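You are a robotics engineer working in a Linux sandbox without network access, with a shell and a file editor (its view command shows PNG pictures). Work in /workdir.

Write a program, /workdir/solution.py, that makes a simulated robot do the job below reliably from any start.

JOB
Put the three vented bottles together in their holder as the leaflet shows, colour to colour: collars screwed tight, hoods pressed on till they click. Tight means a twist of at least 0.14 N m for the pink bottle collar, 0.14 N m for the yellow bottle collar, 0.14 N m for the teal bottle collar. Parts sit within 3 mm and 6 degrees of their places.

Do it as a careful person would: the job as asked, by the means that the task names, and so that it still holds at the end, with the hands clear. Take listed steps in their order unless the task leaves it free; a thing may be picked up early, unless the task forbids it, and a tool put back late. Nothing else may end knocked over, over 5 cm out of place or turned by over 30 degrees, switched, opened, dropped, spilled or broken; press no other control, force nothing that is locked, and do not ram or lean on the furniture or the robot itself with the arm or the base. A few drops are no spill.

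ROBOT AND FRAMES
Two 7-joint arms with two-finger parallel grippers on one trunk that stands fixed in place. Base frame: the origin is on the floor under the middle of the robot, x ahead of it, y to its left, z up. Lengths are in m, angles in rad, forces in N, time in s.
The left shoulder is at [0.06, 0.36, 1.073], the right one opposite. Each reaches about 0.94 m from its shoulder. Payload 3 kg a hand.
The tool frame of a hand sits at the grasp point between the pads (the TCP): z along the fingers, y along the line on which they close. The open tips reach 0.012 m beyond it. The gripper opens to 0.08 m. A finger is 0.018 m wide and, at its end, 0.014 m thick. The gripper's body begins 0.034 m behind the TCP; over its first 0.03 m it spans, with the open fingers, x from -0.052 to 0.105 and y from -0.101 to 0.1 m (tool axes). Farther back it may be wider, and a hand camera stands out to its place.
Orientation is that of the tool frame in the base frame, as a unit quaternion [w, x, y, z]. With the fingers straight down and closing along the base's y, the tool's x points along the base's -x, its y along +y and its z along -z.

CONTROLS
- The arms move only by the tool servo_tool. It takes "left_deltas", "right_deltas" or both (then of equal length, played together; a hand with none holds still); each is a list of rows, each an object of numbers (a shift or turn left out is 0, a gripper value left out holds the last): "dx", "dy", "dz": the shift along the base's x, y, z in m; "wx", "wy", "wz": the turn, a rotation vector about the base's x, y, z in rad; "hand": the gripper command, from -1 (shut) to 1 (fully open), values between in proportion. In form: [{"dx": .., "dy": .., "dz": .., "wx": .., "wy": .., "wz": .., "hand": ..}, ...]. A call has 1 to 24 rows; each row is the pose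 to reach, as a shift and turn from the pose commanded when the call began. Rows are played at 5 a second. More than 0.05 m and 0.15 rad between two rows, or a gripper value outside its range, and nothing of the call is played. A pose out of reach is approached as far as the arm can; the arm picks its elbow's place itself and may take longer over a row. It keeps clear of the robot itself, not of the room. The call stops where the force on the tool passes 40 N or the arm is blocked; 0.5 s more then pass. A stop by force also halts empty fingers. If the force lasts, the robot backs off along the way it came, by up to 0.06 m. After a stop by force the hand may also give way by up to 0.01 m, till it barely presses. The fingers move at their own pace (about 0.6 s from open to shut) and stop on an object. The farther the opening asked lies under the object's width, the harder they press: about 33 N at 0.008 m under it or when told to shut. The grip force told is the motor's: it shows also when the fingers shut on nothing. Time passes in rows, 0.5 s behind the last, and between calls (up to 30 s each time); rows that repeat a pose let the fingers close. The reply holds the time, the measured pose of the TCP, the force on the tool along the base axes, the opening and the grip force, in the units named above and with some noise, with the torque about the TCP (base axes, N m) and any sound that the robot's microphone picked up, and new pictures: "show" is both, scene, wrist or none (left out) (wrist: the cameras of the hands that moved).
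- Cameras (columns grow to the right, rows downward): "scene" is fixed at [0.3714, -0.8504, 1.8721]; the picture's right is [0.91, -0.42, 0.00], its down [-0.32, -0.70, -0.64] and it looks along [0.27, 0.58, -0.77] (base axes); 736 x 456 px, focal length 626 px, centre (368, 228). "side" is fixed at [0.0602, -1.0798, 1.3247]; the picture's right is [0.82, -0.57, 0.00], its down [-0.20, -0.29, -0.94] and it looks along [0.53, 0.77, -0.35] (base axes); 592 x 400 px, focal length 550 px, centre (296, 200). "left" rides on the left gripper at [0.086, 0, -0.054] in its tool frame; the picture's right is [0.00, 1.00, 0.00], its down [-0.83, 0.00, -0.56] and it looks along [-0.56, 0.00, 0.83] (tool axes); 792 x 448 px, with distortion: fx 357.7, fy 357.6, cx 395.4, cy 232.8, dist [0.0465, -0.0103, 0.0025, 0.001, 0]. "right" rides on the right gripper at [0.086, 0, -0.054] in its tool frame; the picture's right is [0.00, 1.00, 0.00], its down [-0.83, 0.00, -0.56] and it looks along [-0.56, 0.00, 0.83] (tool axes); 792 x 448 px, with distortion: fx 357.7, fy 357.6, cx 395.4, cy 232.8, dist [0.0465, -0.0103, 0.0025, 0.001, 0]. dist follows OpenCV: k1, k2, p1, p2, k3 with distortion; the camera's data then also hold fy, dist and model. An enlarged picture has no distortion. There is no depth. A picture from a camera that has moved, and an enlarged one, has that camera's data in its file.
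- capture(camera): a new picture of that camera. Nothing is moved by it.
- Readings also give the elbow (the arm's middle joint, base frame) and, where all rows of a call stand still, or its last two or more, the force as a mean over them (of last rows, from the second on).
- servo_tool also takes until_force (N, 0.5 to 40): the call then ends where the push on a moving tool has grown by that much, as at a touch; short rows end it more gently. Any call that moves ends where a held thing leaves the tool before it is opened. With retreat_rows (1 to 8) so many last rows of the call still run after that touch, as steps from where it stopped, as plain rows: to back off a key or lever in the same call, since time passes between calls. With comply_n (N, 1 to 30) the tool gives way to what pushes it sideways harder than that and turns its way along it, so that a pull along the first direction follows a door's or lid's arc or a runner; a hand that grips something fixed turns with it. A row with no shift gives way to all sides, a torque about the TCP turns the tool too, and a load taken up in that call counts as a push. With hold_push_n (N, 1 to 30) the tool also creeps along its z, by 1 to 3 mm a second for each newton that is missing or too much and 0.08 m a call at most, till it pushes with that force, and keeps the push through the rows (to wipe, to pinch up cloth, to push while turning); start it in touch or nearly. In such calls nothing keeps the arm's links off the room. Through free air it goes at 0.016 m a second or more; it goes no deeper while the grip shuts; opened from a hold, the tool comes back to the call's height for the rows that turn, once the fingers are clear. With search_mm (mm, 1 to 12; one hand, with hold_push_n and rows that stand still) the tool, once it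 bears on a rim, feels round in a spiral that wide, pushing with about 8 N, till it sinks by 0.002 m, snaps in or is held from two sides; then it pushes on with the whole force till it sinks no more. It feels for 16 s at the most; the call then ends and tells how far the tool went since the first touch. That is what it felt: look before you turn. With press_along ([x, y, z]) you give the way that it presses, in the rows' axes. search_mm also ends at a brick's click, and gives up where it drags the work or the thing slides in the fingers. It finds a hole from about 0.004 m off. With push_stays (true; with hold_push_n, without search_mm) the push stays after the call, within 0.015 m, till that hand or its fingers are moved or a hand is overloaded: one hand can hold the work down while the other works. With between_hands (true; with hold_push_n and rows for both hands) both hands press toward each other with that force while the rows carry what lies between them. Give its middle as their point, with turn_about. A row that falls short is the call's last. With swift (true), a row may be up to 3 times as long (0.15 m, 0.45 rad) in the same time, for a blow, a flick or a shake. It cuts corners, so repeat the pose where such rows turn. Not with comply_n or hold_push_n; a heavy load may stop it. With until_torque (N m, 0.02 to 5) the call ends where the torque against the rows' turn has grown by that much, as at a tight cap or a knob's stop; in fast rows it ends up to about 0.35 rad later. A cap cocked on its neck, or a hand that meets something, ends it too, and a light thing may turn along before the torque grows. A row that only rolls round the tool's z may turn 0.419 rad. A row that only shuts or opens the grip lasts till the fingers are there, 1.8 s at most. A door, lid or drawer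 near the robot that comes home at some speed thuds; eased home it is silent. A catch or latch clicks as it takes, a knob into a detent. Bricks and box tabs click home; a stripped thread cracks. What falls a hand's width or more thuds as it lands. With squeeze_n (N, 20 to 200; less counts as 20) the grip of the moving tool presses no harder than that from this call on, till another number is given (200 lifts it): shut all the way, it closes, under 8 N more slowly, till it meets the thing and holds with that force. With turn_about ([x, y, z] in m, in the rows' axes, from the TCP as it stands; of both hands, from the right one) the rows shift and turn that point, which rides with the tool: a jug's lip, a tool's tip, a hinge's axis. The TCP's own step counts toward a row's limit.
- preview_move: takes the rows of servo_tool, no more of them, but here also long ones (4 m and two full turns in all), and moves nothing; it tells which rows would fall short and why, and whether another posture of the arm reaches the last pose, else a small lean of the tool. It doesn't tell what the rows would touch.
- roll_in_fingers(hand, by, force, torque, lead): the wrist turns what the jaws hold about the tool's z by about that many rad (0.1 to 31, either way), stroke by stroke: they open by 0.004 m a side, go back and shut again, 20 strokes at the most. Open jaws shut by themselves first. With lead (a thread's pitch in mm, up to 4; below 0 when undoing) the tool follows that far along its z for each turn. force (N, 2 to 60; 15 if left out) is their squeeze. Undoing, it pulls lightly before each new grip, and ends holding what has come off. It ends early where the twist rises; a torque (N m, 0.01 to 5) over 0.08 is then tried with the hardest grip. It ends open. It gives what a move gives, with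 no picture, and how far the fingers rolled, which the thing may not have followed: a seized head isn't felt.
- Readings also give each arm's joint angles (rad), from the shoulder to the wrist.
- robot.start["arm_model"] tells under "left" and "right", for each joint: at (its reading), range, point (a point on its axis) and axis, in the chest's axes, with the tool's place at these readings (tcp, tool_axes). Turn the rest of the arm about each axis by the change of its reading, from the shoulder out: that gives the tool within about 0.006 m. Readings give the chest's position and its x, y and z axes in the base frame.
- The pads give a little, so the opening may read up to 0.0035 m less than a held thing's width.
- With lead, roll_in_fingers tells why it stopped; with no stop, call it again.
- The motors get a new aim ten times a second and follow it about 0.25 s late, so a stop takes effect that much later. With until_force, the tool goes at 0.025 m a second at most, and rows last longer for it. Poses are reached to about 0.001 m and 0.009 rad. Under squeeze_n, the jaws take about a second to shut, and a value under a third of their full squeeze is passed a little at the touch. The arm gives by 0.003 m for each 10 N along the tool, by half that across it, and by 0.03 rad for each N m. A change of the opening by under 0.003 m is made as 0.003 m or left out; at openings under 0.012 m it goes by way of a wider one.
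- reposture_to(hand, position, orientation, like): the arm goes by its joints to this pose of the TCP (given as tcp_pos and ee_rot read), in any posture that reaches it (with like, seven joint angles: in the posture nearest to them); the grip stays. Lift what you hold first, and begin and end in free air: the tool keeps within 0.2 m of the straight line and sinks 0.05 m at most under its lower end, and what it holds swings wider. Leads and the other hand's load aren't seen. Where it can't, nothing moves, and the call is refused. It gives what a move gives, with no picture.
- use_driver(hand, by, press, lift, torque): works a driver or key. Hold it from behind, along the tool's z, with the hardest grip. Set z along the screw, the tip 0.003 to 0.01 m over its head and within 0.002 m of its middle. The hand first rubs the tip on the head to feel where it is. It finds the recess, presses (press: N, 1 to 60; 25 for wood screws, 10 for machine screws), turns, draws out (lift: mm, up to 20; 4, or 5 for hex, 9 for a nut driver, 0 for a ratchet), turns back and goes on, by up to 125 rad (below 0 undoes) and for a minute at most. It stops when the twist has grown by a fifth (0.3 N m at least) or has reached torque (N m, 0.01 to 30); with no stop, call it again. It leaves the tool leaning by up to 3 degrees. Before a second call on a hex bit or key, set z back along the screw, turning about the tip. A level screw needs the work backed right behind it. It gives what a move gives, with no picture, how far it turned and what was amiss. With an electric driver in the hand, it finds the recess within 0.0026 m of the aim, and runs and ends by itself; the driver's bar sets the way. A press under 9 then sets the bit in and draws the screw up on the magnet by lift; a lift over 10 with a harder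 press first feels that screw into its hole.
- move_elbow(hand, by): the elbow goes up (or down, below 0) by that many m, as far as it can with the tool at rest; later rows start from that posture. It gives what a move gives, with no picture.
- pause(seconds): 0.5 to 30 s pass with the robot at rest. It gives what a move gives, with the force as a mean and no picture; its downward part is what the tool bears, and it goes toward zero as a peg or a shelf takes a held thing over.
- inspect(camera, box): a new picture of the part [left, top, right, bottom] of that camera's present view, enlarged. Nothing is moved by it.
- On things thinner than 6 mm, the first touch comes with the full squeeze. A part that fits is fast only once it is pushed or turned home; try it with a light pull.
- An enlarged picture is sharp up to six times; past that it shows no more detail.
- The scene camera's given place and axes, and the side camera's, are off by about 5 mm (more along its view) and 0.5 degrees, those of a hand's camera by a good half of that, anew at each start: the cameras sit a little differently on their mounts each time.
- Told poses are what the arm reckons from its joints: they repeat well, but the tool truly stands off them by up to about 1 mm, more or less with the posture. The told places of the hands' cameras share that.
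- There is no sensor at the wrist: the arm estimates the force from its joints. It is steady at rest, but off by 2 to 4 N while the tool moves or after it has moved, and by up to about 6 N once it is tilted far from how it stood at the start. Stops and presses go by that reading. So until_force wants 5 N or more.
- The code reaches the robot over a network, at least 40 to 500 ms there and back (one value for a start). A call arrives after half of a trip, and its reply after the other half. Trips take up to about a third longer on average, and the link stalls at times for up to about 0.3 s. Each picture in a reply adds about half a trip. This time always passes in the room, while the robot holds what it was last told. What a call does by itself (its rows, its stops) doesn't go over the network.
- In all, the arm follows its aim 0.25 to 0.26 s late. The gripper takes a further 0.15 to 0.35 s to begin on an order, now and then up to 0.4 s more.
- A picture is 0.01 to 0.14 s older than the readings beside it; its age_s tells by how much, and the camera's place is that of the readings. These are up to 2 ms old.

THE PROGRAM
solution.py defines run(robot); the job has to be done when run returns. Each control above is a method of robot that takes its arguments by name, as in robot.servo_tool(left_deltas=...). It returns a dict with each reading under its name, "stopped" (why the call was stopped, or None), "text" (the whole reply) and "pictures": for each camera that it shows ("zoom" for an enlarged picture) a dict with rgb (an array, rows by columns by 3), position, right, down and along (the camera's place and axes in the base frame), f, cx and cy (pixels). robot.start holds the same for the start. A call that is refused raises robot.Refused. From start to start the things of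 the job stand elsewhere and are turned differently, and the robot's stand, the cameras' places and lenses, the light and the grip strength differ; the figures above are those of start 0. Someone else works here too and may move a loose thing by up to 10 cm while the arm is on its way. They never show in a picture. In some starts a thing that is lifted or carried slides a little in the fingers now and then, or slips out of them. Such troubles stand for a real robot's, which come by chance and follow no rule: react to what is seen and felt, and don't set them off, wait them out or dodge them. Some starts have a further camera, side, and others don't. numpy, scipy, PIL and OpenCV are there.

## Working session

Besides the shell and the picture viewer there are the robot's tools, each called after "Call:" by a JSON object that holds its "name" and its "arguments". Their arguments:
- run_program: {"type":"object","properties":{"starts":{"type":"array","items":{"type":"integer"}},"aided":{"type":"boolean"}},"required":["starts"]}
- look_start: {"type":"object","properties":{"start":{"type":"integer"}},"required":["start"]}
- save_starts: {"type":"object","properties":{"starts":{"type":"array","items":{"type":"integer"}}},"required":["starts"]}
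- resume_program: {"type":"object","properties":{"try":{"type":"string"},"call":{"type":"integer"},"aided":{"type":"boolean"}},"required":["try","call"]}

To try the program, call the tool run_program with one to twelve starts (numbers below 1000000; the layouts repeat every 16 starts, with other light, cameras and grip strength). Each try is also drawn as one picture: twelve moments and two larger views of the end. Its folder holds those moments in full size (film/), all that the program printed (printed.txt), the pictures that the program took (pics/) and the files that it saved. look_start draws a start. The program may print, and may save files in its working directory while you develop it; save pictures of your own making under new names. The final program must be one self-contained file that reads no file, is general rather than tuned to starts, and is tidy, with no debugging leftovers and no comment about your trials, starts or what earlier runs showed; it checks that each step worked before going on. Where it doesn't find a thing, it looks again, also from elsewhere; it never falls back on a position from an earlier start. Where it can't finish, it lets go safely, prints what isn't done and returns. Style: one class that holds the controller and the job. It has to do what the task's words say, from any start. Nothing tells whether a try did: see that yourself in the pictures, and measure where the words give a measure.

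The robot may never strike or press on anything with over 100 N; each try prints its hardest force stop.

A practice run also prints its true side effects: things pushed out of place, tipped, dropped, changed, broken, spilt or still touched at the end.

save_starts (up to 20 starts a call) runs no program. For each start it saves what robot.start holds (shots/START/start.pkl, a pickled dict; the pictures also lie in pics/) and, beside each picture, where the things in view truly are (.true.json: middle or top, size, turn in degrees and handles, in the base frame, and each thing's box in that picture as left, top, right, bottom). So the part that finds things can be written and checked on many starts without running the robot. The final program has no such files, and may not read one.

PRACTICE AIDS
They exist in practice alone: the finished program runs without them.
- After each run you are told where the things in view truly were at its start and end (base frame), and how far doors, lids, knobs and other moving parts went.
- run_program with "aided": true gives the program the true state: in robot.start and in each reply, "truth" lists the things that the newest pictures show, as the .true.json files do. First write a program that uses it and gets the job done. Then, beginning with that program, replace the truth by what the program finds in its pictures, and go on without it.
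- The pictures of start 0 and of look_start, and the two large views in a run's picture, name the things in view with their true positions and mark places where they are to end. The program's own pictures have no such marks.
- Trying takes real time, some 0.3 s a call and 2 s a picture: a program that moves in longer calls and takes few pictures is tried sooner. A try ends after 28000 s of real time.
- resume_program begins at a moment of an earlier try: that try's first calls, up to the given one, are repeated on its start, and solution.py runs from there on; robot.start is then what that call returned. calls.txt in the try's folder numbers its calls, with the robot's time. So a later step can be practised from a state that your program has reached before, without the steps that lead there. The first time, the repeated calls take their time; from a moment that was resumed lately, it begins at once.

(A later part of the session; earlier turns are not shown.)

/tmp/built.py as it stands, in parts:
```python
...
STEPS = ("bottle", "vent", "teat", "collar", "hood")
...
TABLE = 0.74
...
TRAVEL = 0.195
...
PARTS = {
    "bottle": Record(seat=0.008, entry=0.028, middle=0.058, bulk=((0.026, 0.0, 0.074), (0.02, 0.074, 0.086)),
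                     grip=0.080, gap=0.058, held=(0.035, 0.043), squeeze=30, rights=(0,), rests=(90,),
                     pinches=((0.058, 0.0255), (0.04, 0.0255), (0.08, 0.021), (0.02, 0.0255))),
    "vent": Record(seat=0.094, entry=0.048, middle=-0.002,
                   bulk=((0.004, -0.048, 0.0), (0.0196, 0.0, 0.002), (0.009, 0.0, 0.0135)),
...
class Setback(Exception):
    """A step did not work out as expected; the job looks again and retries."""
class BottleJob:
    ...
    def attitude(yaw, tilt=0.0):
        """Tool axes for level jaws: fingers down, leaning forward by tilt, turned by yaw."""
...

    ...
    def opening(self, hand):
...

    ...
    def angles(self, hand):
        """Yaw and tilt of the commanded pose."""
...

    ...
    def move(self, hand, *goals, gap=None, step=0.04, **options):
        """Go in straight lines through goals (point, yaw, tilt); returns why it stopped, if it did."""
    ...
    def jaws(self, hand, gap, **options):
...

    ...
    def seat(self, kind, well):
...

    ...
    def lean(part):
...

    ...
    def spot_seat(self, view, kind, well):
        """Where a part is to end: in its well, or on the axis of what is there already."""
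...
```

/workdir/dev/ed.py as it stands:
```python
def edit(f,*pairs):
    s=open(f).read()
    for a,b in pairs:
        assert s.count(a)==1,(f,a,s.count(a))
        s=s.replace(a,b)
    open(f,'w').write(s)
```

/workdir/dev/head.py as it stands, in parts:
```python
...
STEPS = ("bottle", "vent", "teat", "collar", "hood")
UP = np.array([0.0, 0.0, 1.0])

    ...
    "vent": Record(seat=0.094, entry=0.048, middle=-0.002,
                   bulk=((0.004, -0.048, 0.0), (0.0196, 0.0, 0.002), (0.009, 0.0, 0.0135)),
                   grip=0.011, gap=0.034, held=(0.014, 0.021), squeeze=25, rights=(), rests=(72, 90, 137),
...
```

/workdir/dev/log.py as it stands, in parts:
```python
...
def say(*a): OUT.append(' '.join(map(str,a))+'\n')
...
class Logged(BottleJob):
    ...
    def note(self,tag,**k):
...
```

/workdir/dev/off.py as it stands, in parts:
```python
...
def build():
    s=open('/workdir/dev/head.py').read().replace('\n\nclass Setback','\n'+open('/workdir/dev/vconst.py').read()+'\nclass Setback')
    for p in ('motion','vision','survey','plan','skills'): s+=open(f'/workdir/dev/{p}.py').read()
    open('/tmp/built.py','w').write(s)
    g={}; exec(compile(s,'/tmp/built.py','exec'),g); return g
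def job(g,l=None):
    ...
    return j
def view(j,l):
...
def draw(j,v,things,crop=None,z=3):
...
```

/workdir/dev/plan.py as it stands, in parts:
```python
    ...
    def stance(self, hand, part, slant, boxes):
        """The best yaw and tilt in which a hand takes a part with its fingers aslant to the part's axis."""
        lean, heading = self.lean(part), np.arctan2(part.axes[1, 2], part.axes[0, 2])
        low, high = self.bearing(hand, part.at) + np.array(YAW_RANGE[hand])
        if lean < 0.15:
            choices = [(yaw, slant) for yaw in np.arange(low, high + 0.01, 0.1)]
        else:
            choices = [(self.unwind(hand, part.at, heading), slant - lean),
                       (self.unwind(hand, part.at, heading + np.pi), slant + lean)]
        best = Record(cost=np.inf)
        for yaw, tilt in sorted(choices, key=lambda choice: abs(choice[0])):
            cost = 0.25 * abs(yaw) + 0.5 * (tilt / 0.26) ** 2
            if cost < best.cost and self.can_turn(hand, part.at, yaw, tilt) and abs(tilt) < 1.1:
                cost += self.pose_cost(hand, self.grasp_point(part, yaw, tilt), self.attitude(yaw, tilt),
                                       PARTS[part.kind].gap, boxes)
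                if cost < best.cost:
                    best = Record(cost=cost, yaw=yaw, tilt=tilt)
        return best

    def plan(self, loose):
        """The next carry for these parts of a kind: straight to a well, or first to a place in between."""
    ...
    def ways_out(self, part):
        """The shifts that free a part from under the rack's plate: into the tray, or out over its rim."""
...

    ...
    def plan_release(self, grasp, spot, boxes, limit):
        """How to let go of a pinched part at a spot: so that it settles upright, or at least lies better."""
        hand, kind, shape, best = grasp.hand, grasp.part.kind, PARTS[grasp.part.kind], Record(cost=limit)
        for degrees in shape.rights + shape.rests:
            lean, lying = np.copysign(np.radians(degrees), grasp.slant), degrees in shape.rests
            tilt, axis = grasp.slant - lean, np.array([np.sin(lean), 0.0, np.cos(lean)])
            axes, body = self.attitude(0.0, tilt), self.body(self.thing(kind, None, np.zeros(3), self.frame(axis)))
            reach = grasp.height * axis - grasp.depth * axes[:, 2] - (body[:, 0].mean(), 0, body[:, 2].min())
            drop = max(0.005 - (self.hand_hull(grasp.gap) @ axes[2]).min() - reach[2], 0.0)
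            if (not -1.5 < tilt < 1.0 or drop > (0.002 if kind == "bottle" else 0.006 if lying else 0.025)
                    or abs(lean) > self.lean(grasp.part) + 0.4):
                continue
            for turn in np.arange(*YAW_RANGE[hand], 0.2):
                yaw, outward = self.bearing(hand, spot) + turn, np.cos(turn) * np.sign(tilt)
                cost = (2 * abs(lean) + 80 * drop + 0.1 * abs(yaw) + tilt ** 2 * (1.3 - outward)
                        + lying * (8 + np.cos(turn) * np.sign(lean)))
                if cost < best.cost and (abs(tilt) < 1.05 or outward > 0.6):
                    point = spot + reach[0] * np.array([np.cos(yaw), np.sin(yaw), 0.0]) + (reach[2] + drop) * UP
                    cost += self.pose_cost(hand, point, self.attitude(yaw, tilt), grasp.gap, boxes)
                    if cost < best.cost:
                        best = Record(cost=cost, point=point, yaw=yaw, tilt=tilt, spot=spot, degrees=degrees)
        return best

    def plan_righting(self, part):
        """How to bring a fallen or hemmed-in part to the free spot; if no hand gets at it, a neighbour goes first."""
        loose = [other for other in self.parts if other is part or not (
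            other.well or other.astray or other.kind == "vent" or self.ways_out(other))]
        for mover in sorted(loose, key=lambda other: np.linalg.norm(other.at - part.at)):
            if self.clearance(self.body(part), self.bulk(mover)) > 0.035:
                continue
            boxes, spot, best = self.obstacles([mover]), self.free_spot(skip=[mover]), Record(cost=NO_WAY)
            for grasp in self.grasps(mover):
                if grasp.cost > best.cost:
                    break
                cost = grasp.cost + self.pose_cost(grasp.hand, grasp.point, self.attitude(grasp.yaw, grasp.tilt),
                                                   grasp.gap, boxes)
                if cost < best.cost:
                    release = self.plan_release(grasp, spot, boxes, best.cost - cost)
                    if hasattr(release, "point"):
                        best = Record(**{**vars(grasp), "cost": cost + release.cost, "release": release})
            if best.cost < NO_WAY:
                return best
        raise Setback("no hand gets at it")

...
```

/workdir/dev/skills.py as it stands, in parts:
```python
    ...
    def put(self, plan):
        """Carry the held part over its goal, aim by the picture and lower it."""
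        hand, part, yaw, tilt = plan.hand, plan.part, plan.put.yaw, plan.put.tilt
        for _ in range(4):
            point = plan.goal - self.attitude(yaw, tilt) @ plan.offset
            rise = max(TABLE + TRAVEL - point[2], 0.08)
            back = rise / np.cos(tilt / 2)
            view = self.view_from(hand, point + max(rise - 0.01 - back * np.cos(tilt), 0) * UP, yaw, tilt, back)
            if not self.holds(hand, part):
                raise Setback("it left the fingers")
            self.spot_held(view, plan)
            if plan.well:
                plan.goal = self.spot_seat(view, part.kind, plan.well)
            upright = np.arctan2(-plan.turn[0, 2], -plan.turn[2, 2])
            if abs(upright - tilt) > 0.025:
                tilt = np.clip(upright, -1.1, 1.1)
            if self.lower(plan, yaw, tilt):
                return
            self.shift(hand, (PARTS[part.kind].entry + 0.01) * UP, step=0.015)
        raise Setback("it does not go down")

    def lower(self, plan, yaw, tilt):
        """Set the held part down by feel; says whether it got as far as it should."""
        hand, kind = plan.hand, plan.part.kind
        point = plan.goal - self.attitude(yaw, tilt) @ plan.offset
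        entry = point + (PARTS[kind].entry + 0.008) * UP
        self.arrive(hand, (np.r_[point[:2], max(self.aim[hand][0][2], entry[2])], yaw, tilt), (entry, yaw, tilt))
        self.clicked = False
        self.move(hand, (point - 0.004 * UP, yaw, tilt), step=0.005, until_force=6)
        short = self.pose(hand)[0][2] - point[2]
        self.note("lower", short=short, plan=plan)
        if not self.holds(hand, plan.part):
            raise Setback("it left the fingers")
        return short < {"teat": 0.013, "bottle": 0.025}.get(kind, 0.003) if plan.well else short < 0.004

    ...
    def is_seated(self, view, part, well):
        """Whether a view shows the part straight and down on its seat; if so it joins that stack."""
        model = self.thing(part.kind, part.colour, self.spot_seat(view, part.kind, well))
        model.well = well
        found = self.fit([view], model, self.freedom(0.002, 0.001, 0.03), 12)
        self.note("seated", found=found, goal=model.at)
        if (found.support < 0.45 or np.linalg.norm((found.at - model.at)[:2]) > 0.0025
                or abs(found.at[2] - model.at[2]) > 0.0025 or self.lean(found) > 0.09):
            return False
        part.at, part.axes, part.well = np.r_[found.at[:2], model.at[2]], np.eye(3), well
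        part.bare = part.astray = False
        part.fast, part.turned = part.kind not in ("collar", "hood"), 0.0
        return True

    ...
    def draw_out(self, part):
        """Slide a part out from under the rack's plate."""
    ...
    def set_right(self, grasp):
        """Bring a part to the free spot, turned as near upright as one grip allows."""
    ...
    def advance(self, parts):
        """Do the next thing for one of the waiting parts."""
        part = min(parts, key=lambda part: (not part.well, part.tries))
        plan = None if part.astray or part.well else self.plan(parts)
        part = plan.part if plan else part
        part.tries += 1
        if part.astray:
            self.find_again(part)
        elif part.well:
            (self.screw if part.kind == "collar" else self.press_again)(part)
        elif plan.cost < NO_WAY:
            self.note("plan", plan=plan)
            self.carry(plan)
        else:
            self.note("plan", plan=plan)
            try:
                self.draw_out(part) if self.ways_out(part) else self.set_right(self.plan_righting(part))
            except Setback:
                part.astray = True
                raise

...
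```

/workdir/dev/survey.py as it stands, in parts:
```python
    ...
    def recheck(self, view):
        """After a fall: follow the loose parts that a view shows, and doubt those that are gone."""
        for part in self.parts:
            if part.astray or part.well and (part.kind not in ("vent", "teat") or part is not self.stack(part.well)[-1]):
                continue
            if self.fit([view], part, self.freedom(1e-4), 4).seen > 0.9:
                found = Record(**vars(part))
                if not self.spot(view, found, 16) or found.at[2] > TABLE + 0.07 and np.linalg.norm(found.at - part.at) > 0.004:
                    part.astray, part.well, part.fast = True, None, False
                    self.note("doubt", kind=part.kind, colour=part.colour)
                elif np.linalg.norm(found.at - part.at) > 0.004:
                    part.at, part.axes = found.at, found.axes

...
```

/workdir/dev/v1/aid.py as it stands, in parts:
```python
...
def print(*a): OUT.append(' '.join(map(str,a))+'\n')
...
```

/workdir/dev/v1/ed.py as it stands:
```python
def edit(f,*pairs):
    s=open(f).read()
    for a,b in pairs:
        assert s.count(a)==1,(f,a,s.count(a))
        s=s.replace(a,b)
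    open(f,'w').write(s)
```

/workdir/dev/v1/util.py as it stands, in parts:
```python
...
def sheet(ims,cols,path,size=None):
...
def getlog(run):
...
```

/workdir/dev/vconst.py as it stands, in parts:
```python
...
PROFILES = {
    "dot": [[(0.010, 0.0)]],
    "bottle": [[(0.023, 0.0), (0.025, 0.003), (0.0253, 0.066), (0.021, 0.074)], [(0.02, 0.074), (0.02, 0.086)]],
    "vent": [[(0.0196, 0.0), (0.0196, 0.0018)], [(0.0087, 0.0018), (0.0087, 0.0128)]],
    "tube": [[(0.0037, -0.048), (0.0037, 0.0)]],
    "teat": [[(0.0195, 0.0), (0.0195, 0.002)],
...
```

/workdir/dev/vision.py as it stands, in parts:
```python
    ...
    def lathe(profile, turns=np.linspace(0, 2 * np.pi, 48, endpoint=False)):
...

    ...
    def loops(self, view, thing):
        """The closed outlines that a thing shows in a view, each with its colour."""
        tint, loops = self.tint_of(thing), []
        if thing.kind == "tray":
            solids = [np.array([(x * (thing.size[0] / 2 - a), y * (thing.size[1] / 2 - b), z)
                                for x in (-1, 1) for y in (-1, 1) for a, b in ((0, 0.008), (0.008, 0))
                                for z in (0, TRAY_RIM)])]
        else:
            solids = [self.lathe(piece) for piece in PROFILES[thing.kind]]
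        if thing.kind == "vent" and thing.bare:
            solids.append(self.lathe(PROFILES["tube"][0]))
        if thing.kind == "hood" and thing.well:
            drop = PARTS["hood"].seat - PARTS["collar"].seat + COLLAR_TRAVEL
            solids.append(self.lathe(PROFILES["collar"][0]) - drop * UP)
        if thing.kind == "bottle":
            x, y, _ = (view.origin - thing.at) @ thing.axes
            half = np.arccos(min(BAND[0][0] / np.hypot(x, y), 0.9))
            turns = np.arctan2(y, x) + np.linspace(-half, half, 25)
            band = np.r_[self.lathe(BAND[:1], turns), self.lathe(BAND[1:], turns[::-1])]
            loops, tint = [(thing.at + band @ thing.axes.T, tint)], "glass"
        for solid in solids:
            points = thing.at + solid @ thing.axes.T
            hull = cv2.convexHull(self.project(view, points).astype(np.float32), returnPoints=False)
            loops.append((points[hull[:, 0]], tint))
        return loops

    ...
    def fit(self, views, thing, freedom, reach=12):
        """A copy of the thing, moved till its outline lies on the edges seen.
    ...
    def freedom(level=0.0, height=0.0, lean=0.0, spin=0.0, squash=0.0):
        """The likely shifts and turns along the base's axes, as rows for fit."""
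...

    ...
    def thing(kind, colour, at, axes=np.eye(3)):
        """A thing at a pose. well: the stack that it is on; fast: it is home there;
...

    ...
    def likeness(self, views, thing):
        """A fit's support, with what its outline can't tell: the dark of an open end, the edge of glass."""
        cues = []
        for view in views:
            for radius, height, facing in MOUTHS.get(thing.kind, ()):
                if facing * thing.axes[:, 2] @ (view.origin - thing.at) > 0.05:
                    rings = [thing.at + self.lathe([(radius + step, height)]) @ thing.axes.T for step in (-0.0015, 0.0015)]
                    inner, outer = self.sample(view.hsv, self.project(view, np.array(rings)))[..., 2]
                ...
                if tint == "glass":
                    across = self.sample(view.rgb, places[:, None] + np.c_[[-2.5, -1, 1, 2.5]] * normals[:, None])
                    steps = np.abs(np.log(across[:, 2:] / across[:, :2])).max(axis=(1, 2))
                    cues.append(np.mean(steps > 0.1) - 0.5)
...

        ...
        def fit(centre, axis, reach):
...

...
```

View /tmp/s.png

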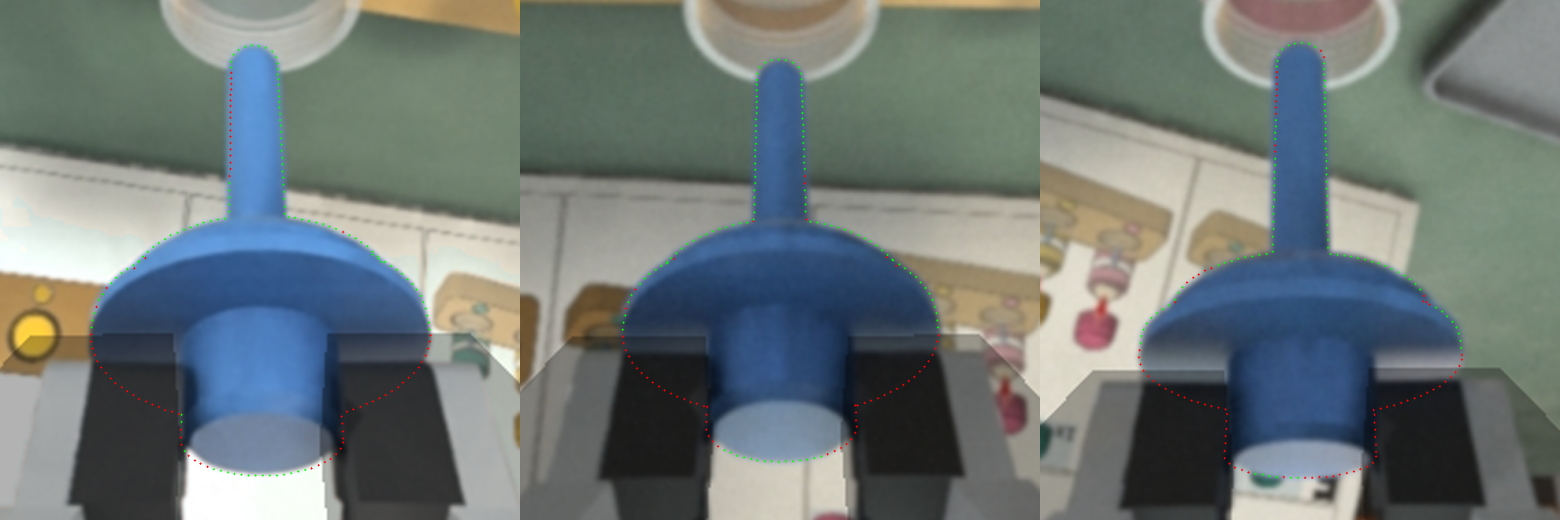

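```bash
cd /workdir/dev; python3 - <<'EOF'
from ed import edit
edit('vconst.py',('''"tube": [[(0.0037, -0.048), (0.0037, 0.0)]],''','''"tube": [[(0.0037, -0.048), (0.0037, 0.0)], [(0.0155, -0.0055), (0.0155, 0.0)]],'''))
edit('vision.py',('''            solids.append(self.lathe(PROFILES["tube"][0]))''','''            solids += [self.lathe(piece) for piece in PROFILES["tube"]]'''),
('''                    steps = np.abs(np.log(across[:, 2:] / across[:, :2])).max(axis=(1, 2))''','''                    steps = np.abs(np.log((across[:, 2:] + 1) / (across[:, :2] + 1))).max(axis=(1, 2))'''))
edit('head.py',('''bulk=((0.004, -0.048, 0.0), (0.0196, 0.0, 0.002), (0.009, 0.0, 0.0135)),''','''bulk=((0.004, -0.048, 0.0), (0.0196, -0.005, 0.002), (0.009, 0.0, 0.0135)),'''))
EOF
cat > t_seat.py <<'EOF'
from off import *
import glob,os,collections
g=build(); UP=g['UP']; R=collections.defaultdict(list)
NAMES={'bottle':'vented','vent':'vent tube','teat':'teat','collar':'collar','hood':'hood'}
for d in sorted(sum((glob.glob(f'../runs/{n}_*') for n in sys.argv[1:]),[])):
    for i,l in enumerate(getlog(os.path.basename(d))):
        if l['stack'][-1]!='carry': continue
        j=job(g,l); ps=[p for p in j.parts if p.astray and abs(p.at[2]-g['TABLE']-g['PARTS'][p.kind].seat)<0.001]
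        if not ps: continue
        p=ps[0]; well=min(g['COLOURS'],key=lambda w:np.linalg.norm(j.seat(p.kind,w)-p.at)); v=view(j,l)
        try: m=j.thing(p.kind,p.colour,j.spot_seat(v,p.kind,well))
        except Exception as e: continue
        m.well=well
        a=j.fit([v],m,j.freedom(0.002,0.001,0.03),12); b=j.fit([v],m,j.freedom(0.003,0.002,0.15),12)
        c=[t for t in l['truth'] or [] if NAMES[p.kind] in t['name']]; t=min(c,key=lambda t:np.linalg.norm(t['centre']-p.at),default=None)
        R[p.kind].append((a.support,j.lean(a),np.linalg.norm((a.at-m.at)[:2]),(a.at-m.at)[2],b.support,j.lean(b),t['tilt'] if t else -1,os.path.basename(d),i))
for k,r in R.items():
    print(k,len(r),'median',np.median([x[:6] for x in r],axis=0).round(3))
    for x in sorted(r)[:6]+sorted(r,key=lambda x:-x[5])[:3]+[x for x in r if x[6]>3]: print('   s%.2f l%.3f xy%.4f z%.4f | s%.2f l%.3f | tt%d %s %d'%x)
EOF
python3 t_seat.py 020 022
```

```text
bottle 35 median [0.7   0.005 0.001 0.    0.589 0.036]
   s0.46 l0.002 xy0.0007 z-0.0000 | s0.46 l0.008 | tt0 020_start22 33
   s0.48 l0.002 xy0.0007 z0.0001 | s0.25 l0.071 | tt0 022_start22 28
   s0.51 l0.008 xy0.0003 z-0.0002 | s0.25 l0.062 | tt0 020_start27 28
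   s0.51 l0.005 xy0.0012 z0.0004 | s0.26 l0.067 | tt0 022_start23 28
   s0.53 l0.023 xy0.0012 z0.0002 | s0.24 l0.054 | tt0 022_start3 23
   s0.57 l0.003 xy0.0010 z0.0001 | s0.58 l0.004 | tt0 020_start22 28
   s0.57 l0.008 xy0.0005 z-0.0001 | s0.28 l0.114 | tt0 020_start26 33
   s0.63 l0.003 xy0.0007 z-0.0001 | s0.33 l0.108 | tt0 020_start17 33
   s0.72 l0.009 xy0.0009 z-0.0002 | s0.41 l0.078 | tt0 022_start24 31
vent 35 median [1.    0.006 0.001 0.    1.    0.009]
   s0.56 l0.014 xy0.0014 z0.0002 | s0.81 l0.128 | tt18 022_start26 48
   s0.77 l0.004 xy0.0006 z-0.0001 | s0.77 l0.005 | tt0 020_start26 48
   s0.92 l0.004 xy0.0001 z-0.0000 | s0.92 l0.005 | tt0 020_start17 43
   s0.93 l0.010 xy0.0006 z0.0000 | s0.92 l0.015 | tt0 020_start17 48
   s0.95 l0.009 xy0.0006 z0.0003 | s0.95 l0.010 | tt0 022_start26 43
   s0.95 l0.005 xy0.0007 z0.0002 | s0.97 l0.005 | tt0 022_start24 41
   s0.56 l0.014 xy0.0014 z0.0002 | s0.81 l0.128 | tt18 022_start26 48
   s1.00 l0.019 xy0.0004 z0.0007 | s0.99 l0.024 | tt0 020_start20 43
   s1.00 l0.011 xy0.0004 z-0.0001 | s1.00 l0.022 | tt0 022_start22 38
   s0.56 l0.014 xy0.0014 z0.0002 | s0.81 l0.128 | tt18 022_start26 48
teat 34 median [0.901 0.007 0.001 0.    0.912 0.015]
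   s0.00 l0.000 xy0.0000 z0.0000 | s0.02 l0.002 | tt0 020_start26 77
   s0.41 l0.004 xy0.0033 z-0.0001 | s0.55 l0.165 | tt25 020_start26 58
   s0.78 l0.005 xy0.0005 z0.0004 | s0.81 l0.009 | tt0 020_start26 72
   s0.79 l0.005 xy0.0009 z0.0004 | s0.81 l0.010 | tt0 020_start27 58
   s0.80 l0.010 xy0.0010 z0.0000 | s0.80 l0.018 | tt0 022_start3 57
   s0.81 l0.005 xy0.0007 z0.0002 | s0.84 l0.008 | tt0 022_start24 66
   s0.41 l0.004 xy0.0033 z-0.0001 | s0.55 l0.165 | tt25 020_start26 58
   s0.89 l0.010 xy0.0009 z0.0000 | s0.91 l0.028 | tt0 020_start20 73
   s0.91 l0.013 xy0.0012 z-0.0001 | s0.92 l0.023 | tt0 020_start22 64
   s0.41 l0.004 xy0.0033 z-0.0001 | s0.55 l0.165 | tt25 020_start26 58
collar 33 median [0.903 0.011 0.    0.    0.905 0.049]
   s0.77 l0.008 xy0.0003 z0.0003 | s0.83 l0.020 | tt0 020_start17 73
   s0.85 l0.017 xy0.0003 z0.0006 | s0.86 l0.025 | tt0 022_start23 83
   s0.85 l0.008 xy0.0004 z0.0004 | s0.82 l0.061 | tt0 022_start23 68
   s0.87 l0.007 xy0.0003 z0.0008 | s0.88 l0.004 | tt0 020_start20 78
   s0.88 l0.018 xy0.0005 z0.0010 | s0.88 l0.020 | tt0 022_start26 90
   s0.88 l0.010 xy0.0001 z0.0001 | s0.88 l0.016 | tt0 020_start26 115
   s0.93 l0.013 xy0.0001 z0.0006 | s0.95 l0.071 | tt0 020_start27 68
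   s0.95 l0.013 xy0.0002 z0.0009 | s0.96 l0.069 | tt0 022_start24 94
   s0.93 l0.016 xy0.0002 z0.0013 | s0.93 l0.067 | tt0 020_start27 77
hood 32 median [ 0.953  0.032  0.    -0.001  0.953  0.057]
   s0.65 l0.021 xy0.0011 z-0.0006 | s0.83 l0.118 | tt0 020_start20 132
   s0.70 l0.027 xy0.0010 z-0.0013 | s0.72 l0.040 | tt0 022_start22 103
   s0.71 l0.028 xy0.0007 z-0.0008 | s0.73 l0.104 | tt0 022_start26 112
   s0.73 l0.019 xy0.0002 z-0.0012 | s0.70 l0.092 | tt0 020_start22 92
   s0.76 l0.038 xy0.0007 z-0.0018 | s0.66 l0.074 | tt0 020_start26 138
   s0.79 l0.032 xy0.0007 z-0.0005 | s0.83 l0.054 | tt0 022_start23 95
   s0.65 l0.021 xy0.0011 z-0.0006 | s0.83 l0.118 | tt0 020_start20 132
   s0.71 l0.028 xy0.0007 z-0.0008 | s0.73 l0.104 | tt0 022_start26 112
   s0.73 l0.019 xy0.0002 z-0.0012 | s0.70 l0.092 | tt0 020_start22 92
```

```bash
cd /workdir/dev; cat > t_h3.py <<'EOF'
from off import *
g=build(); UP=g['UP']; ims=[]
for run,i in (('020_start22',33),('022_start22',28),('020_start27',28),('022_start23',28),('022_start3',23),('020_start20',132)):
    l=getlog(run)[i]; j=job(g,l); v=view(j,l)
    p=[p for p in j.parts if p.astray and abs(p.at[2]-g['TABLE']-g['PARTS'][p.kind].seat)<0.001][0]; well=p.colour
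    m=j.thing(p.kind,p.colour,j.spot_seat(v,p.kind,well)); m.well=well
    f=j.fit([v],m,j.freedom(0.002,0.001,0.03),12); ims.append(draw(j,v,[f],200,3))
sheet(ims,3,'/tmp/s.png',(520,520))
EOF
python3 t_h3.py
```

```text
(no output)
```

View /tmp/s.png

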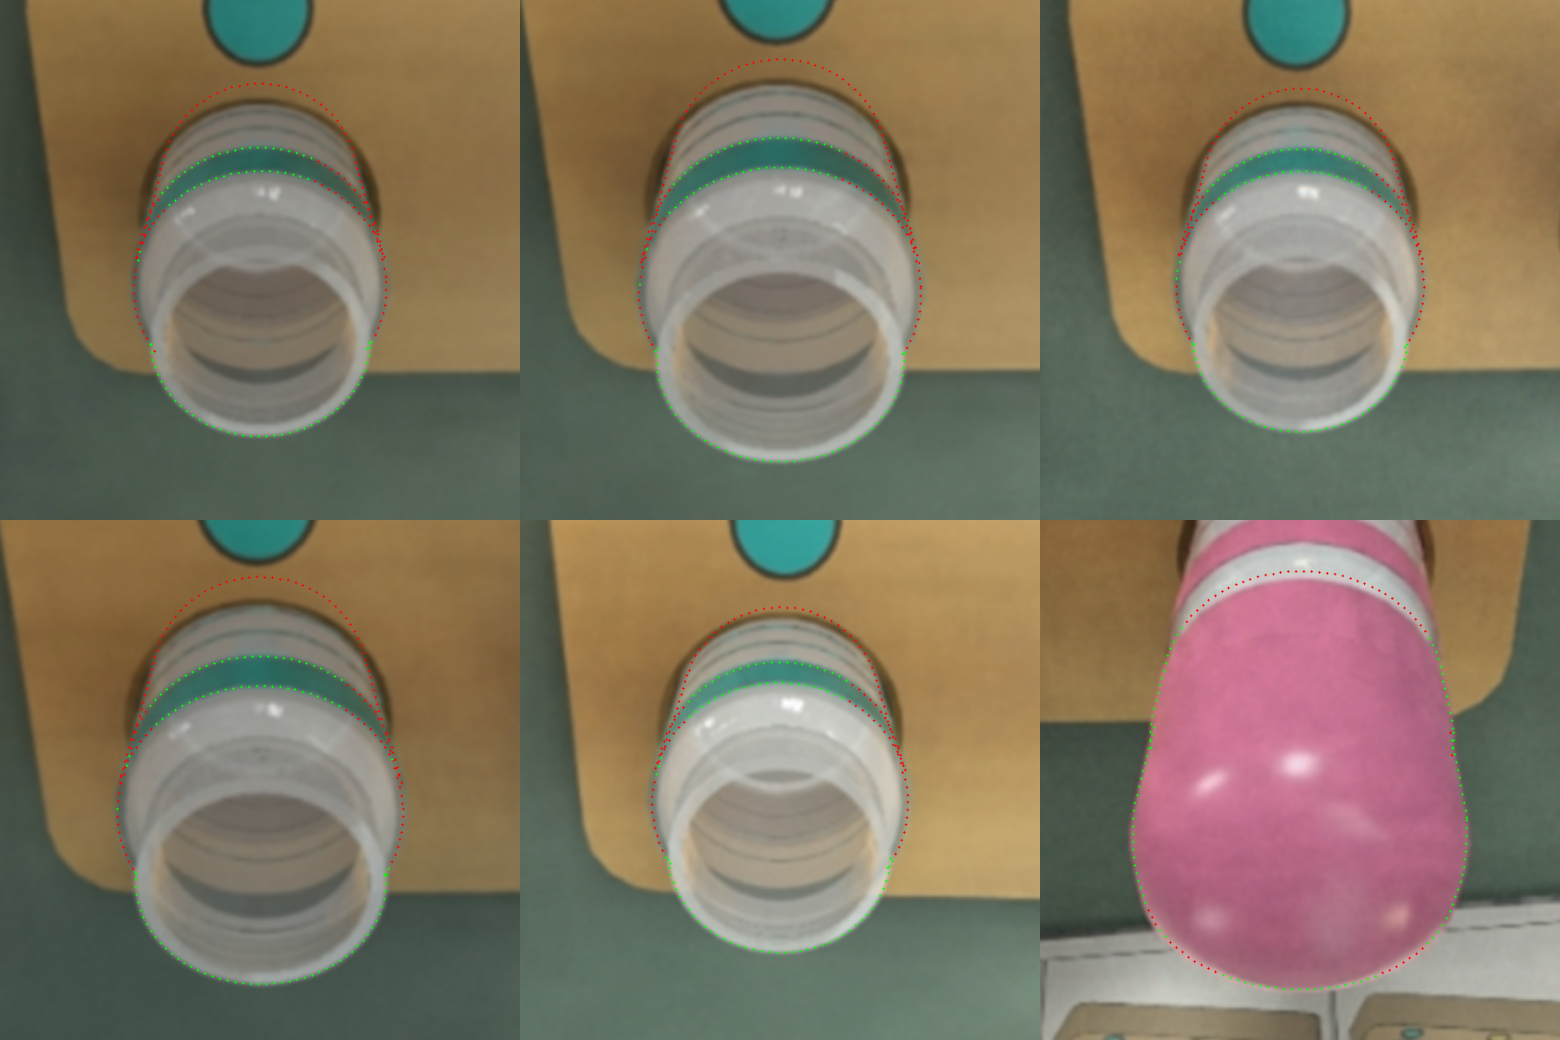

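```bash
cd /workdir/dev; python3 - <<'EOF'
from ed import edit
edit('skills.py',('''        found = self.fit([view], model, self.freedom(0.002, 0.001, 0.03), 12)
        self.note("seated", found=found, goal=model.at)
        if (found.support < 0.45 or np.linalg.norm((found.at - model.at)[:2]) > 0.0025
                or abs(found.at[2] - model.at[2]) > 0.0025 or self.lean(found) > 0.09):
''','''        found = self.fit([view], model, self.freedom(0.002, 0.001, 0.15 if part.kind in LAID_ON else 0.03), 12)
        self.note("seated", found=found, goal=model.at)
        if (found.support < (0.33 if part.kind == "bottle" else 0.5) or self.lean(found) > 0.08
                or np.linalg.norm((found.at - model.at)[:2]) > 0.0025 or abs(found.at[2] - model.at[2]) > 0.0025):
'''))
edit('head.py',('''UP = np.array''','''LAID_ON = ("vent", "teat")
UP = np.array'''))
edit('survey.py',('''(part.kind not in ("vent", "teat") or''','''(part.kind not in LAID_ON or'''))
EOF
sed -n '/^\[38/,/^\[480\]/p' ../runs/022_start22/out.txt | grep -v stroke | cut -c1-170 | head -24; grep -h "lower" ../runs/022_*/out.txt -B3 | grep -A3 "> None" | grep -E "plan|lower" | cut -c1-130
```

```text
[388] screwed d(0.1 0.2 -0.6) lean0.001 det1.00 s0.82/1.00 err(-0.8 0.9 -0.8) tt0
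[388] plan yellow collar [ 0.561 -0.37   0.744] lean0.00 c3.1 right -> yellow pick 2.18 0.00 put 0.03 0.00
[400] pick d(0.2 -0.1 0.0) lean0.000 det0.99 s0.64/0.51 err(0.9 -0.4 -0.2) tt0 F[0.5, 0.0, 2.0] z0.7592 o0.0498 g28.4 
[407] held d(-0.0 -0.8 0.5) lean0.006 det0.99 s0.75/0.52 err(-1.4 0.4 0.6) tt0
[411] lower short=0.0082 F[1.6, 1.0, -0.5] z0.8529 o0.0495 g27.3 TOUCH
[414] held d(-0.0 0.3 -2.9) lean0.003 det0.99 s0.71/0.44 err(-2.2 0.3 1.8) tt3
[418] lower short=0.0085 F[1.9, 0.6, 0.0] z0.8503 o0.0495 g27.0 TOUCH
[421] held d(-0.0 0.1 -2.0) lean0.004 det0.99 s0.60/0.39 err(-2.5 0.8 2.5) tt8
[425] lower short=0.0075 F[1.2, 0.8, 0.5] z0.8473 o0.0495 g27.4 TOUCH
[427] held d(0.0 0.1 0.2) lean0.002 det0.99 s0.56/0.39 err(-1.9 0.5 2.8) tt9
[432] lower short=0.0074 F[1.5, -0.1, 0.6] z0.8474 o0.0495 g27.5 TOUCH
[434] SETBACK why=it does not go down
[454] guess d(1.5 0.3 -4.0) lean0.000 det1.00 s0.94/1.00 err(-0.1 0.9 -0.2) tt0 at=[0.5529 0.0139 0.74  ] like=1.3301
[454] plan yellow collar [0.553 0.014 0.74 ] lean0.00 c0.7 left -> yellow pick -0.01 0.00 put -0.01 0.00
[466] pick d(-0.3 0.5 -0.0) lean0.000 det1.01 s0.94/0.48 err(0.7 1.3 -0.2) tt0 F[-1.4, -0.2, 0.7] z0.7559 o0.0495 g24.7 
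[470] held d(0.0 0.0 -0.0) lean0.003 det1.01 s0.84/0.48 err(1.0 0.9 0.1) tt0
[475] lower short=0.0002 F[-0.6, 0.0, 1.2] z0.8451 o0.0495 g25.8 TOUCH
[477] seated d(0.1 0.1 0.8) lean0.013 det1.00 s0.92/1.00 err(0.4 0.6 0.6) tt0
[499] again miss=[ 0.0002  0.0006 -0.0048] trace=2.9999
[515] again miss=[ 0.0005  0.0015 -0.0041] trace=3.0
[532] again miss=[-0.0003  0.0013 -0.0051] trace=3.0
[553] screwed d(-0.1 -0.0 0.6) lean0.007 det1.00 s0.92/1.00 err(0.4 1.6 0.4) tt0
[553] plan pink collar [ 0.731 -0.37   0.744] lean0.00 c2.9 right -> pink pick -0.92 0.00 put 0.03 0.00
[569] pick d(0.3 -0.3 -0.0) lean0.001 det0.98 s0.94/0.60 err(-0.7 1.1 -0.2) tt0 F[0.6, -0.4, 0.0] z0.76 o0.05 g25.3 
[274] plan None teat [ 0.801 -0.151  0.744] lean0.00 c2.1 right -> None pick -0.02 0.00 put 0.04 0.00
[294] lower short=-0.0001 F[-0.7, 1.1, -0.1] z0.7747 o0.007 g22.3 TOUCH
[634] plan pink collar [ 0.801 -0.229  0.744] lean0.00 c9.1 right -> None pick -0.62 0.44 put 0.04 0.44
[660] lower short=-0.0002 F[-0.8, 1.7, 1.0] z0.7578 o0.0496 g27.5 TOUCH
[707] plan teal hood [0.674 0.306 0.744] lean0.00 c2.4 left -> None pick 0.71 0.00 put 0.05 0.00
[729] lower short=0.0004 F[0.3, -0.1, 0.8] z0.7637 o0.0469 g17.5 TOUCH
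```

```bash
cd /workdir/dev; python3 - <<'EOF'
from ed import edit
edit('skills.py',('''        """Carry the held part over its goal, aim by the picture and lower it."""''','''        """Carry the held part over its goal, aim by the picture and lower it; if it catches, a little aside."""'''),
('''        for _ in range(4):
            point = plan.goal''','''        for aside in (0.0, 0.0013, -0.0013, 0.0):
            point = plan.goal'''),
('''            if self.lower(plan, yaw, tilt):''','''            if self.lower(plan, yaw, tilt, aside):'''),
('''    def lower(self, plan, yaw, tilt):''','''    def lower(self, plan, yaw, tilt, aside):'''),
('''        point = plan.goal - self.attitude(yaw, tilt) @ plan.offset
        entry =''','''        point = plan.goal - self.attitude(yaw, tilt) @ plan.offset - aside * self.attitude(yaw)[:, 0]
        entry ='''),
('''            (self.screw if part.kind == "collar" else self.press_again)(part)
''','''            fasten = self.screw if part.kind == "collar" else self.press_again
            fasten(part)
'''),
('''                self.draw_out(part) if self.ways_out(part) else self.set_right(self.plan_righting(part))
''','''                if self.ways_out(part):
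                    self.draw_out(part)
                else:
                    self.set_right(self.plan_righting(part))
'''))
edit('plan.py',('''                    if hasattr(release, "point"):''','''                    if release:'''),
('''        hand, kind, shape, best = grasp.hand, grasp.part.kind, PARTS[grasp.part.kind], Record(cost=limit)''','''        hand, kind, shape, best = grasp.hand, grasp.part.kind, PARTS[grasp.part.kind], None'''),
('''                if cost < best.cost and (abs(tilt) < 1.05 or outward > 0.6):''','''                if cost < limit and (abs(tilt) < 1.05 or outward > 0.6):'''),
('''                    if cost < best.cost:
                        best = Record(cost=cost, point=point, yaw=yaw, tilt=tilt, spot=spot, degrees=degrees)''','''                    if cost < limit:
                        limit, best = cost, Record(cost=cost, point=point, yaw=yaw, tilt=tilt, spot=spot, degrees=degrees)'''))
EOF
cat > x_inject.py <<'EOF'

class Inject(Logged):
    """practice only: lets go of some carried parts on the way"""
    KINDS=STEPS; rng=None
    def put(self,plan):
        if self.rng is None:
            self.rng=np.random.default_rng(int(abs(self.holder[0])*1e6)%9973+SEED); self.todo={k:int(self.rng.integers(3)) for k in self.KINDS}
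        k=plan.part.kind
        if k in self.todo:
            self.todo[k]-=1
            if self.todo[k]==-1:
                hand=plan.hand; start=self.aim[hand][0]; y,t=self.angles(hand); s=self.rng.uniform(-0.6,1.0)
                goal=plan.goal-self.attitude(plan.put.yaw,plan.put.tilt)@plan.offset; H=TABLE+TRAVEL
                if s<0: self.move(hand,(np.r_[start[:2],H+s/0.6*(H-start[2])],y,t))
                else: self.move(hand,(np.r_[start[:2],H],y,t),(np.r_[start[:2]+s*(goal-start)[:2],H],y+s*(plan.put.yaw-y),t+s*(plan.put.tilt-t)))
                self.jaws(hand,min(self.opening(hand)+0.012,0.08)); self.jaws(hand,0.0)
                say('[%.0f] DROP'%self.readings['clock'],plan.part.colour,k,'s%.2f'%s,self.aim[hand][0].round(3))
                raise Setback('injected')
        return super().put(plan)
SEED=0
JOB=Inject
EOF
cat > rep.sh <<'EOF'
#!/bin/bash
# rep.sh NNN : short report
cd /workdir/runs
for d in $1_*; do echo "== $d $(tr '\n' ';' < $d/printed.txt | cut -c1-200) $(tail -1 $d/out.txt)"; grep -E "SETBACK|Traceback|Error|guess|draw |\] right|DROP|doubt|!!|c1000" $d/out.txt | grep -v -E "heard: snap'\] *$|why=injected" | cut -c1-${2:-170}; echo "   turned: $(grep -B1 screwed $d/out.txt | grep -o 'turned=[0-9.]*' | cut -c8-11 | tr '\n' ' ') dz: $(grep screwed $d/out.txt | awk '{print $5}' | tr '\n' ' ') press: $(grep 'clicked=True' $d/out.txt | awk '{print $3}' | tr '\n' ' ') minseat: $(grep seated $d/out.txt | grep -o ' s[01]\.[0-9]*' | sort | head -2 | tr -d '\n') minheld: $(grep ' held ' $d/out.txt | grep -o ' s[01]\.[0-9]*' | sort | head -2 | tr -d '\n') lowers: $(grep -c lower $d/out.txt)"; done
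EOF
./build.sh x_inject.py
```

```text
(no output)
```

Call:
{"name": "run_program", "arguments": {"starts": [0,1,2,3], "aided": true}}

```text
start 0: the program ran to its end; ended at 1764 s after 873 calls; force stops 0; side effects: wj collar0 on the floor; picture: runs/023_start0/film.png
truly, at the start (base frame, m): bamboo bottle holder middle [0.782, 0.043, 0.758], turned -90.0 degrees; pink vented bottle middle [0.752, 0.283, 0.787], turned -90.0 degrees; blue vent tube middle [0.677, -0.192, 0.78], turned -87.0 degrees; latex teat middle [0.682, -0.267, 0.761], turned -87.0 degrees; yellow vented bottle middle [0.837, 0.283, 0.787], turned -90.0 degrees; blue vent tube middle [0.762, -0.187, 0.78], turned -87.0 degrees; latex teat middle [0.767, -0.262, 0.761], turned -87.0 degrees; teal vented bottle middle [0.667, 0.283, 0.787], turned -90.0 degrees; blue vent tube middle [0.847, -0.182, 0.78], turned -87.0 degrees; latex teat middle [0.851, -0.257, 0.761], turned -87.0 degrees; pink bottle collar middle [0.856, -0.335, 0.755], turned -132.0 degrees; pink bottle hood middle [0.837, 0.376, 0.762], turned -135.0 degrees; yellow bottle collar middle [0.686, -0.345, 0.755], turned -132.0 degrees; yellow bottle hood middle [0.752, 0.376, 0.762], turned -135.0 degrees; teal bottle collar middle [0.771, -0.34, 0.755], turned -132.0 degrees; teal bottle hood middle [0.667, 0.376, 0.762], turned -135.0 degrees
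truly, at the end (base frame, m): bamboo bottle holder middle [0.782, 0.043, 0.758], turned -90.0 degrees; pink vented bottle middle [0.793, 0.133, 0.791], turned -89.0 degrees; blue vent tube middle [0.793, 0.133, 0.816], turned -68.0 degrees; latex teat middle [0.794, 0.132, 0.853], turned -78.0 degrees; yellow vented bottle middle [0.794, 0.042, 0.791], turned -87.0 degrees; blue vent tube middle [0.794, -0.048, 0.816], turned -102.0 degrees; latex teat middle [0.794, -0.048, 0.853], turned -113.0 degrees; teal vented bottle middle [0.794, -0.048, 0.791], turned -131.0 degrees; blue vent tube middle [0.794, 0.042, 0.816], turned -68.0 degrees; latex teat middle [0.66, 0.001, 0.757], turned -93.0 degrees; pink bottle collar middle [0.711, 0.58, 0.026], turned -94.0 degrees; pink bottle hood middle [0.837, 0.376, 0.762], turned -135.0 degrees; yellow bottle collar middle [0.656, 0.002, 0.752], turned -80.0 degrees; yellow bottle hood middle [0.752, 0.376, 0.762], turned -135.0 degrees; teal bottle collar middle [0.794, -0.048, 0.836], turned 102.0 degrees; teal bottle hood middle [0.794, -0.048, 0.859], turned -120.0 degrees
pink bottle: not done: collar, hood
yellow bottle: not done: teat, collar, hood
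teal bottle: done

start 1: the program ran to its end; ended at 1250 s after 660 calls; force stops 0; side effects: none; picture: runs/023_start1/film.png
truly, at the start (base frame, m): bamboo bottle holder middle [0.782, 0.113, 0.758], turned -90.0 degrees; pink vented bottle middle [0.752, 0.353, 0.787], turned -90.0 degrees; blue vent tube middle [0.667, -0.112, 0.78], turned -90.0 degrees; latex teat middle [0.667, -0.187, 0.761], turned -90.0 degrees; yellow vented bottle middle [0.837, 0.353, 0.787], turned -90.0 degrees; blue vent tube middle [0.752, -0.112, 0.78], turned -90.0 degrees; latex teat middle [0.752, -0.187, 0.761], turned -90.0 degrees; teal vented bottle middle [0.667, 0.353, 0.787], turned -90.0 degrees; blue vent tube middle [0.837, -0.112, 0.78], turned -90.0 degrees; latex teat middle [0.837, -0.187, 0.761], turned -90.0 degrees; pink bottle collar middle [0.837, -0.265, 0.755], turned -135.0 degrees; pink bottle hood middle [0.837, 0.446, 0.762], turned -135.0 degrees; yellow bottle collar middle [0.667, -0.265, 0.755], turned -135.0 degrees; yellow bottle hood middle [0.752, 0.446, 0.762], turned -135.0 degrees; teal bottle collar middle [0.752, -0.265, 0.755], turned -135.0 degrees; teal bottle hood middle [0.667, 0.446, 0.762], turned -135.0 degrees
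truly, at the end (base frame, m): bamboo bottle holder middle [0.782, 0.113, 0.758], turned -90.0 degrees; pink vented bottle middle [0.794, 0.204, 0.791], turned -157.0 degrees; blue vent tube middle [0.794, 0.114, 0.816], turned -172.0 degrees; latex teat middle [0.794, 0.114, 0.853], turned 167.0 degrees; yellow vented bottle middle [0.794, 0.114, 0.791], turned -176.0 degrees; blue vent tube middle [0.794, 0.204, 0.816], turned -129.0 degrees; latex teat middle [0.793, 0.204, 0.853], turned -164.0 degrees; teal vented bottle middle [0.794, 0.022, 0.791], turned -50.0 degrees; blue vent tube middle [0.793, 0.022, 0.816], turned -80.0 degrees; latex teat middle [0.793, 0.022, 0.853], turned -80.0 degrees; pink bottle collar middle [0.794, 0.204, 0.836], turned 22.0 degrees; pink bottle hood middle [0.794, 0.204, 0.859], turned -102.0 degrees; yellow bottle collar middle [0.794, 0.114, 0.836], turned 116.0 degrees; yellow bottle hood middle [0.794, 0.114, 0.859], turned -98.0 degrees; teal bottle collar middle [0.785, -0.046, 0.768], turned -180.0 degrees; teal bottle hood middle [0.687, 0.464, 0.762], turned -128.0 degrees
pink bottle: done
yellow bottle: done
teal bottle: not done: collar, hood

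start 2: the program ran to its end; ended at 1208 s after 467 calls; force stops 0; side effects: wj vent0 on the floor; picture: runs/023_start2/film.png
truly, at the start (base frame, m): bamboo bottle holder middle [0.746, 0.085, 0.758], turned -94.0 degrees; pink vented bottle middle [0.716, 0.318, 0.787], turned -90.0 degrees; blue vent tube middle [0.631, -0.148, 0.78], turned -90.0 degrees; latex teat middle [0.631, -0.223, 0.761], turned -90.0 degrees; yellow vented bottle middle [0.801, 0.318, 0.787], turned -90.0 degrees; blue vent tube middle [0.716, -0.148, 0.78], turned -90.0 degrees; latex teat middle [0.716, -0.223, 0.761], turned -90.0 degrees; teal vented bottle middle [0.631, 0.318, 0.787], turned -90.0 degrees; blue vent tube middle [0.801, -0.148, 0.78], turned -90.0 degrees; latex teat middle [0.801, -0.223, 0.761], turned -90.0 degrees; pink bottle collar middle [0.801, -0.301, 0.755], turned -135.0 degrees; pink bottle hood middle [0.801, 0.411, 0.762], turned -135.0 degrees; yellow bottle collar middle [0.631, -0.301, 0.755], turned -135.0 degrees; yellow bottle hood middle [0.716, 0.411, 0.762], turned -135.0 degrees; teal bottle collar middle [0.716, -0.301, 0.755], turned -135.0 degrees; teal bottle hood middle [0.631, 0.411, 0.762], turned -135.0 degrees
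truly, at the end (base frame, m): bamboo bottle holder middle [0.747, 0.085, 0.758], turned -94.0 degrees; pink vented bottle middle [0.764, 0.174, 0.791], turned -73.0 degrees; blue vent tube middle [0.379, 0.406, 0.013], turned 119.0 degrees; latex teat middle [0.751, -0.006, 0.853], turned -101.0 degrees; yellow vented bottle middle [0.758, 0.085, 0.791], turned -2.0 degrees; blue vent tube middle [0.758, 0.085, 0.816], turned -87.0 degrees; latex teat middle [0.719, -0.071, 0.751], turned 126.0 degrees; teal vented bottle middle [0.752, -0.006, 0.791], turned -88.0 degrees; blue vent tube middle [0.752, -0.006, 0.816], turned -90.0 degrees; pink bottle collar middle [0.801, -0.301, 0.755], turned -135.0 degrees; pink bottle hood middle [0.801, 0.411, 0.762], turned -135.0 degrees; yellow bottle collar middle [0.758, 0.085, 0.836], turned -5.0 degrees; yellow bottle hood middle [0.758, 0.085, 0.859], turned 176.0 degrees; teal bottle collar middle [0.745, -0.078, 0.763], turned 174.0 degrees; teal bottle hood middle [0.631, 0.411, 0.762], turned -135.0 degrees; grey bottle tray middle [0.716, 0.363, 0.747], turned -90.0 degrees
pink bottle: not done: vent, teat, collar, hood
yellow bottle: done
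teal bottle: not done: collar, hood

start 3: the program ran to its end; ended at 1396 s after 652 calls; force stops 0; side effects: none; picture: runs/023_start3/film.png
truly, at the start (base frame, m): bamboo bottle holder middle [0.711, 0.113, 0.758], turned -90.0 degrees; pink vented bottle middle [0.681, 0.353, 0.787], turned -90.0 degrees; blue vent tube middle [0.596, -0.112, 0.78], turned -90.0 degrees; latex teat middle [0.596, -0.187, 0.761], turned -90.0 degrees; yellow vented bottle middle [0.766, 0.353, 0.787], turned -90.0 degrees; blue vent tube middle [0.681, -0.112, 0.78], turned -90.0 degrees; latex teat middle [0.681, -0.187, 0.761], turned -90.0 degrees; teal vented bottle middle [0.596, 0.353, 0.787], turned -90.0 degrees; blue vent tube middle [0.766, -0.112, 0.78], turned -90.0 degrees; latex teat middle [0.766, -0.187, 0.761], turned -90.0 degrees; pink bottle collar middle [0.766, -0.265, 0.755], turned -135.0 degrees; pink bottle hood middle [0.766, 0.446, 0.762], turned -135.0 degrees; yellow bottle collar middle [0.596, -0.265, 0.755], turned -135.0 degrees; yellow bottle hood middle [0.681, 0.446, 0.762], turned -135.0 degrees; teal bottle collar middle [0.681, -0.265, 0.755], turned -135.0 degrees; teal bottle hood middle [0.596, 0.446, 0.762], turned -135.0 degrees
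truly, at the end (base frame, m): bamboo bottle holder middle [0.712, 0.113, 0.758], turned -90.0 degrees; pink vented bottle middle [0.723, 0.203, 0.791], turned -161.0 degrees; blue vent tube middle [0.721, 0.113, 0.816], turned -86.0 degrees; latex teat middle [0.723, 0.203, 0.853], turned -163.0 degrees; yellow vented bottle middle [0.722, 0.113, 0.791], turned -87.0 degrees; blue vent tube middle [0.723, 0.203, 0.816], turned -166.0 degrees; latex teat middle [0.724, 0.023, 0.853], turned -103.0 degrees; teal vented bottle middle [0.724, 0.023, 0.791], turned -103.0 degrees; blue vent tube middle [0.724, 0.023, 0.816], turned -97.0 degrees; latex teat middle [0.737, 0.072, 0.793], turned -90.0 degrees; pink bottle collar middle [0.723, 0.203, 0.836], turned -150.0 degrees; pink bottle hood middle [0.723, 0.203, 0.859], turned -179.0 degrees; yellow bottle collar middle [0.596, -0.265, 0.755], turned -135.0 degrees; yellow bottle hood middle [0.681, 0.446, 0.762], turned -135.0 degrees; teal bottle collar middle [0.724, 0.023, 0.836], turned -19.0 degrees; teal bottle hood middle [0.724, 0.023, 0.859], turned -98.0 degrees
pink bottle: done
yellow bottle: not done: teat, collar, hood
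teal bottle: done
```

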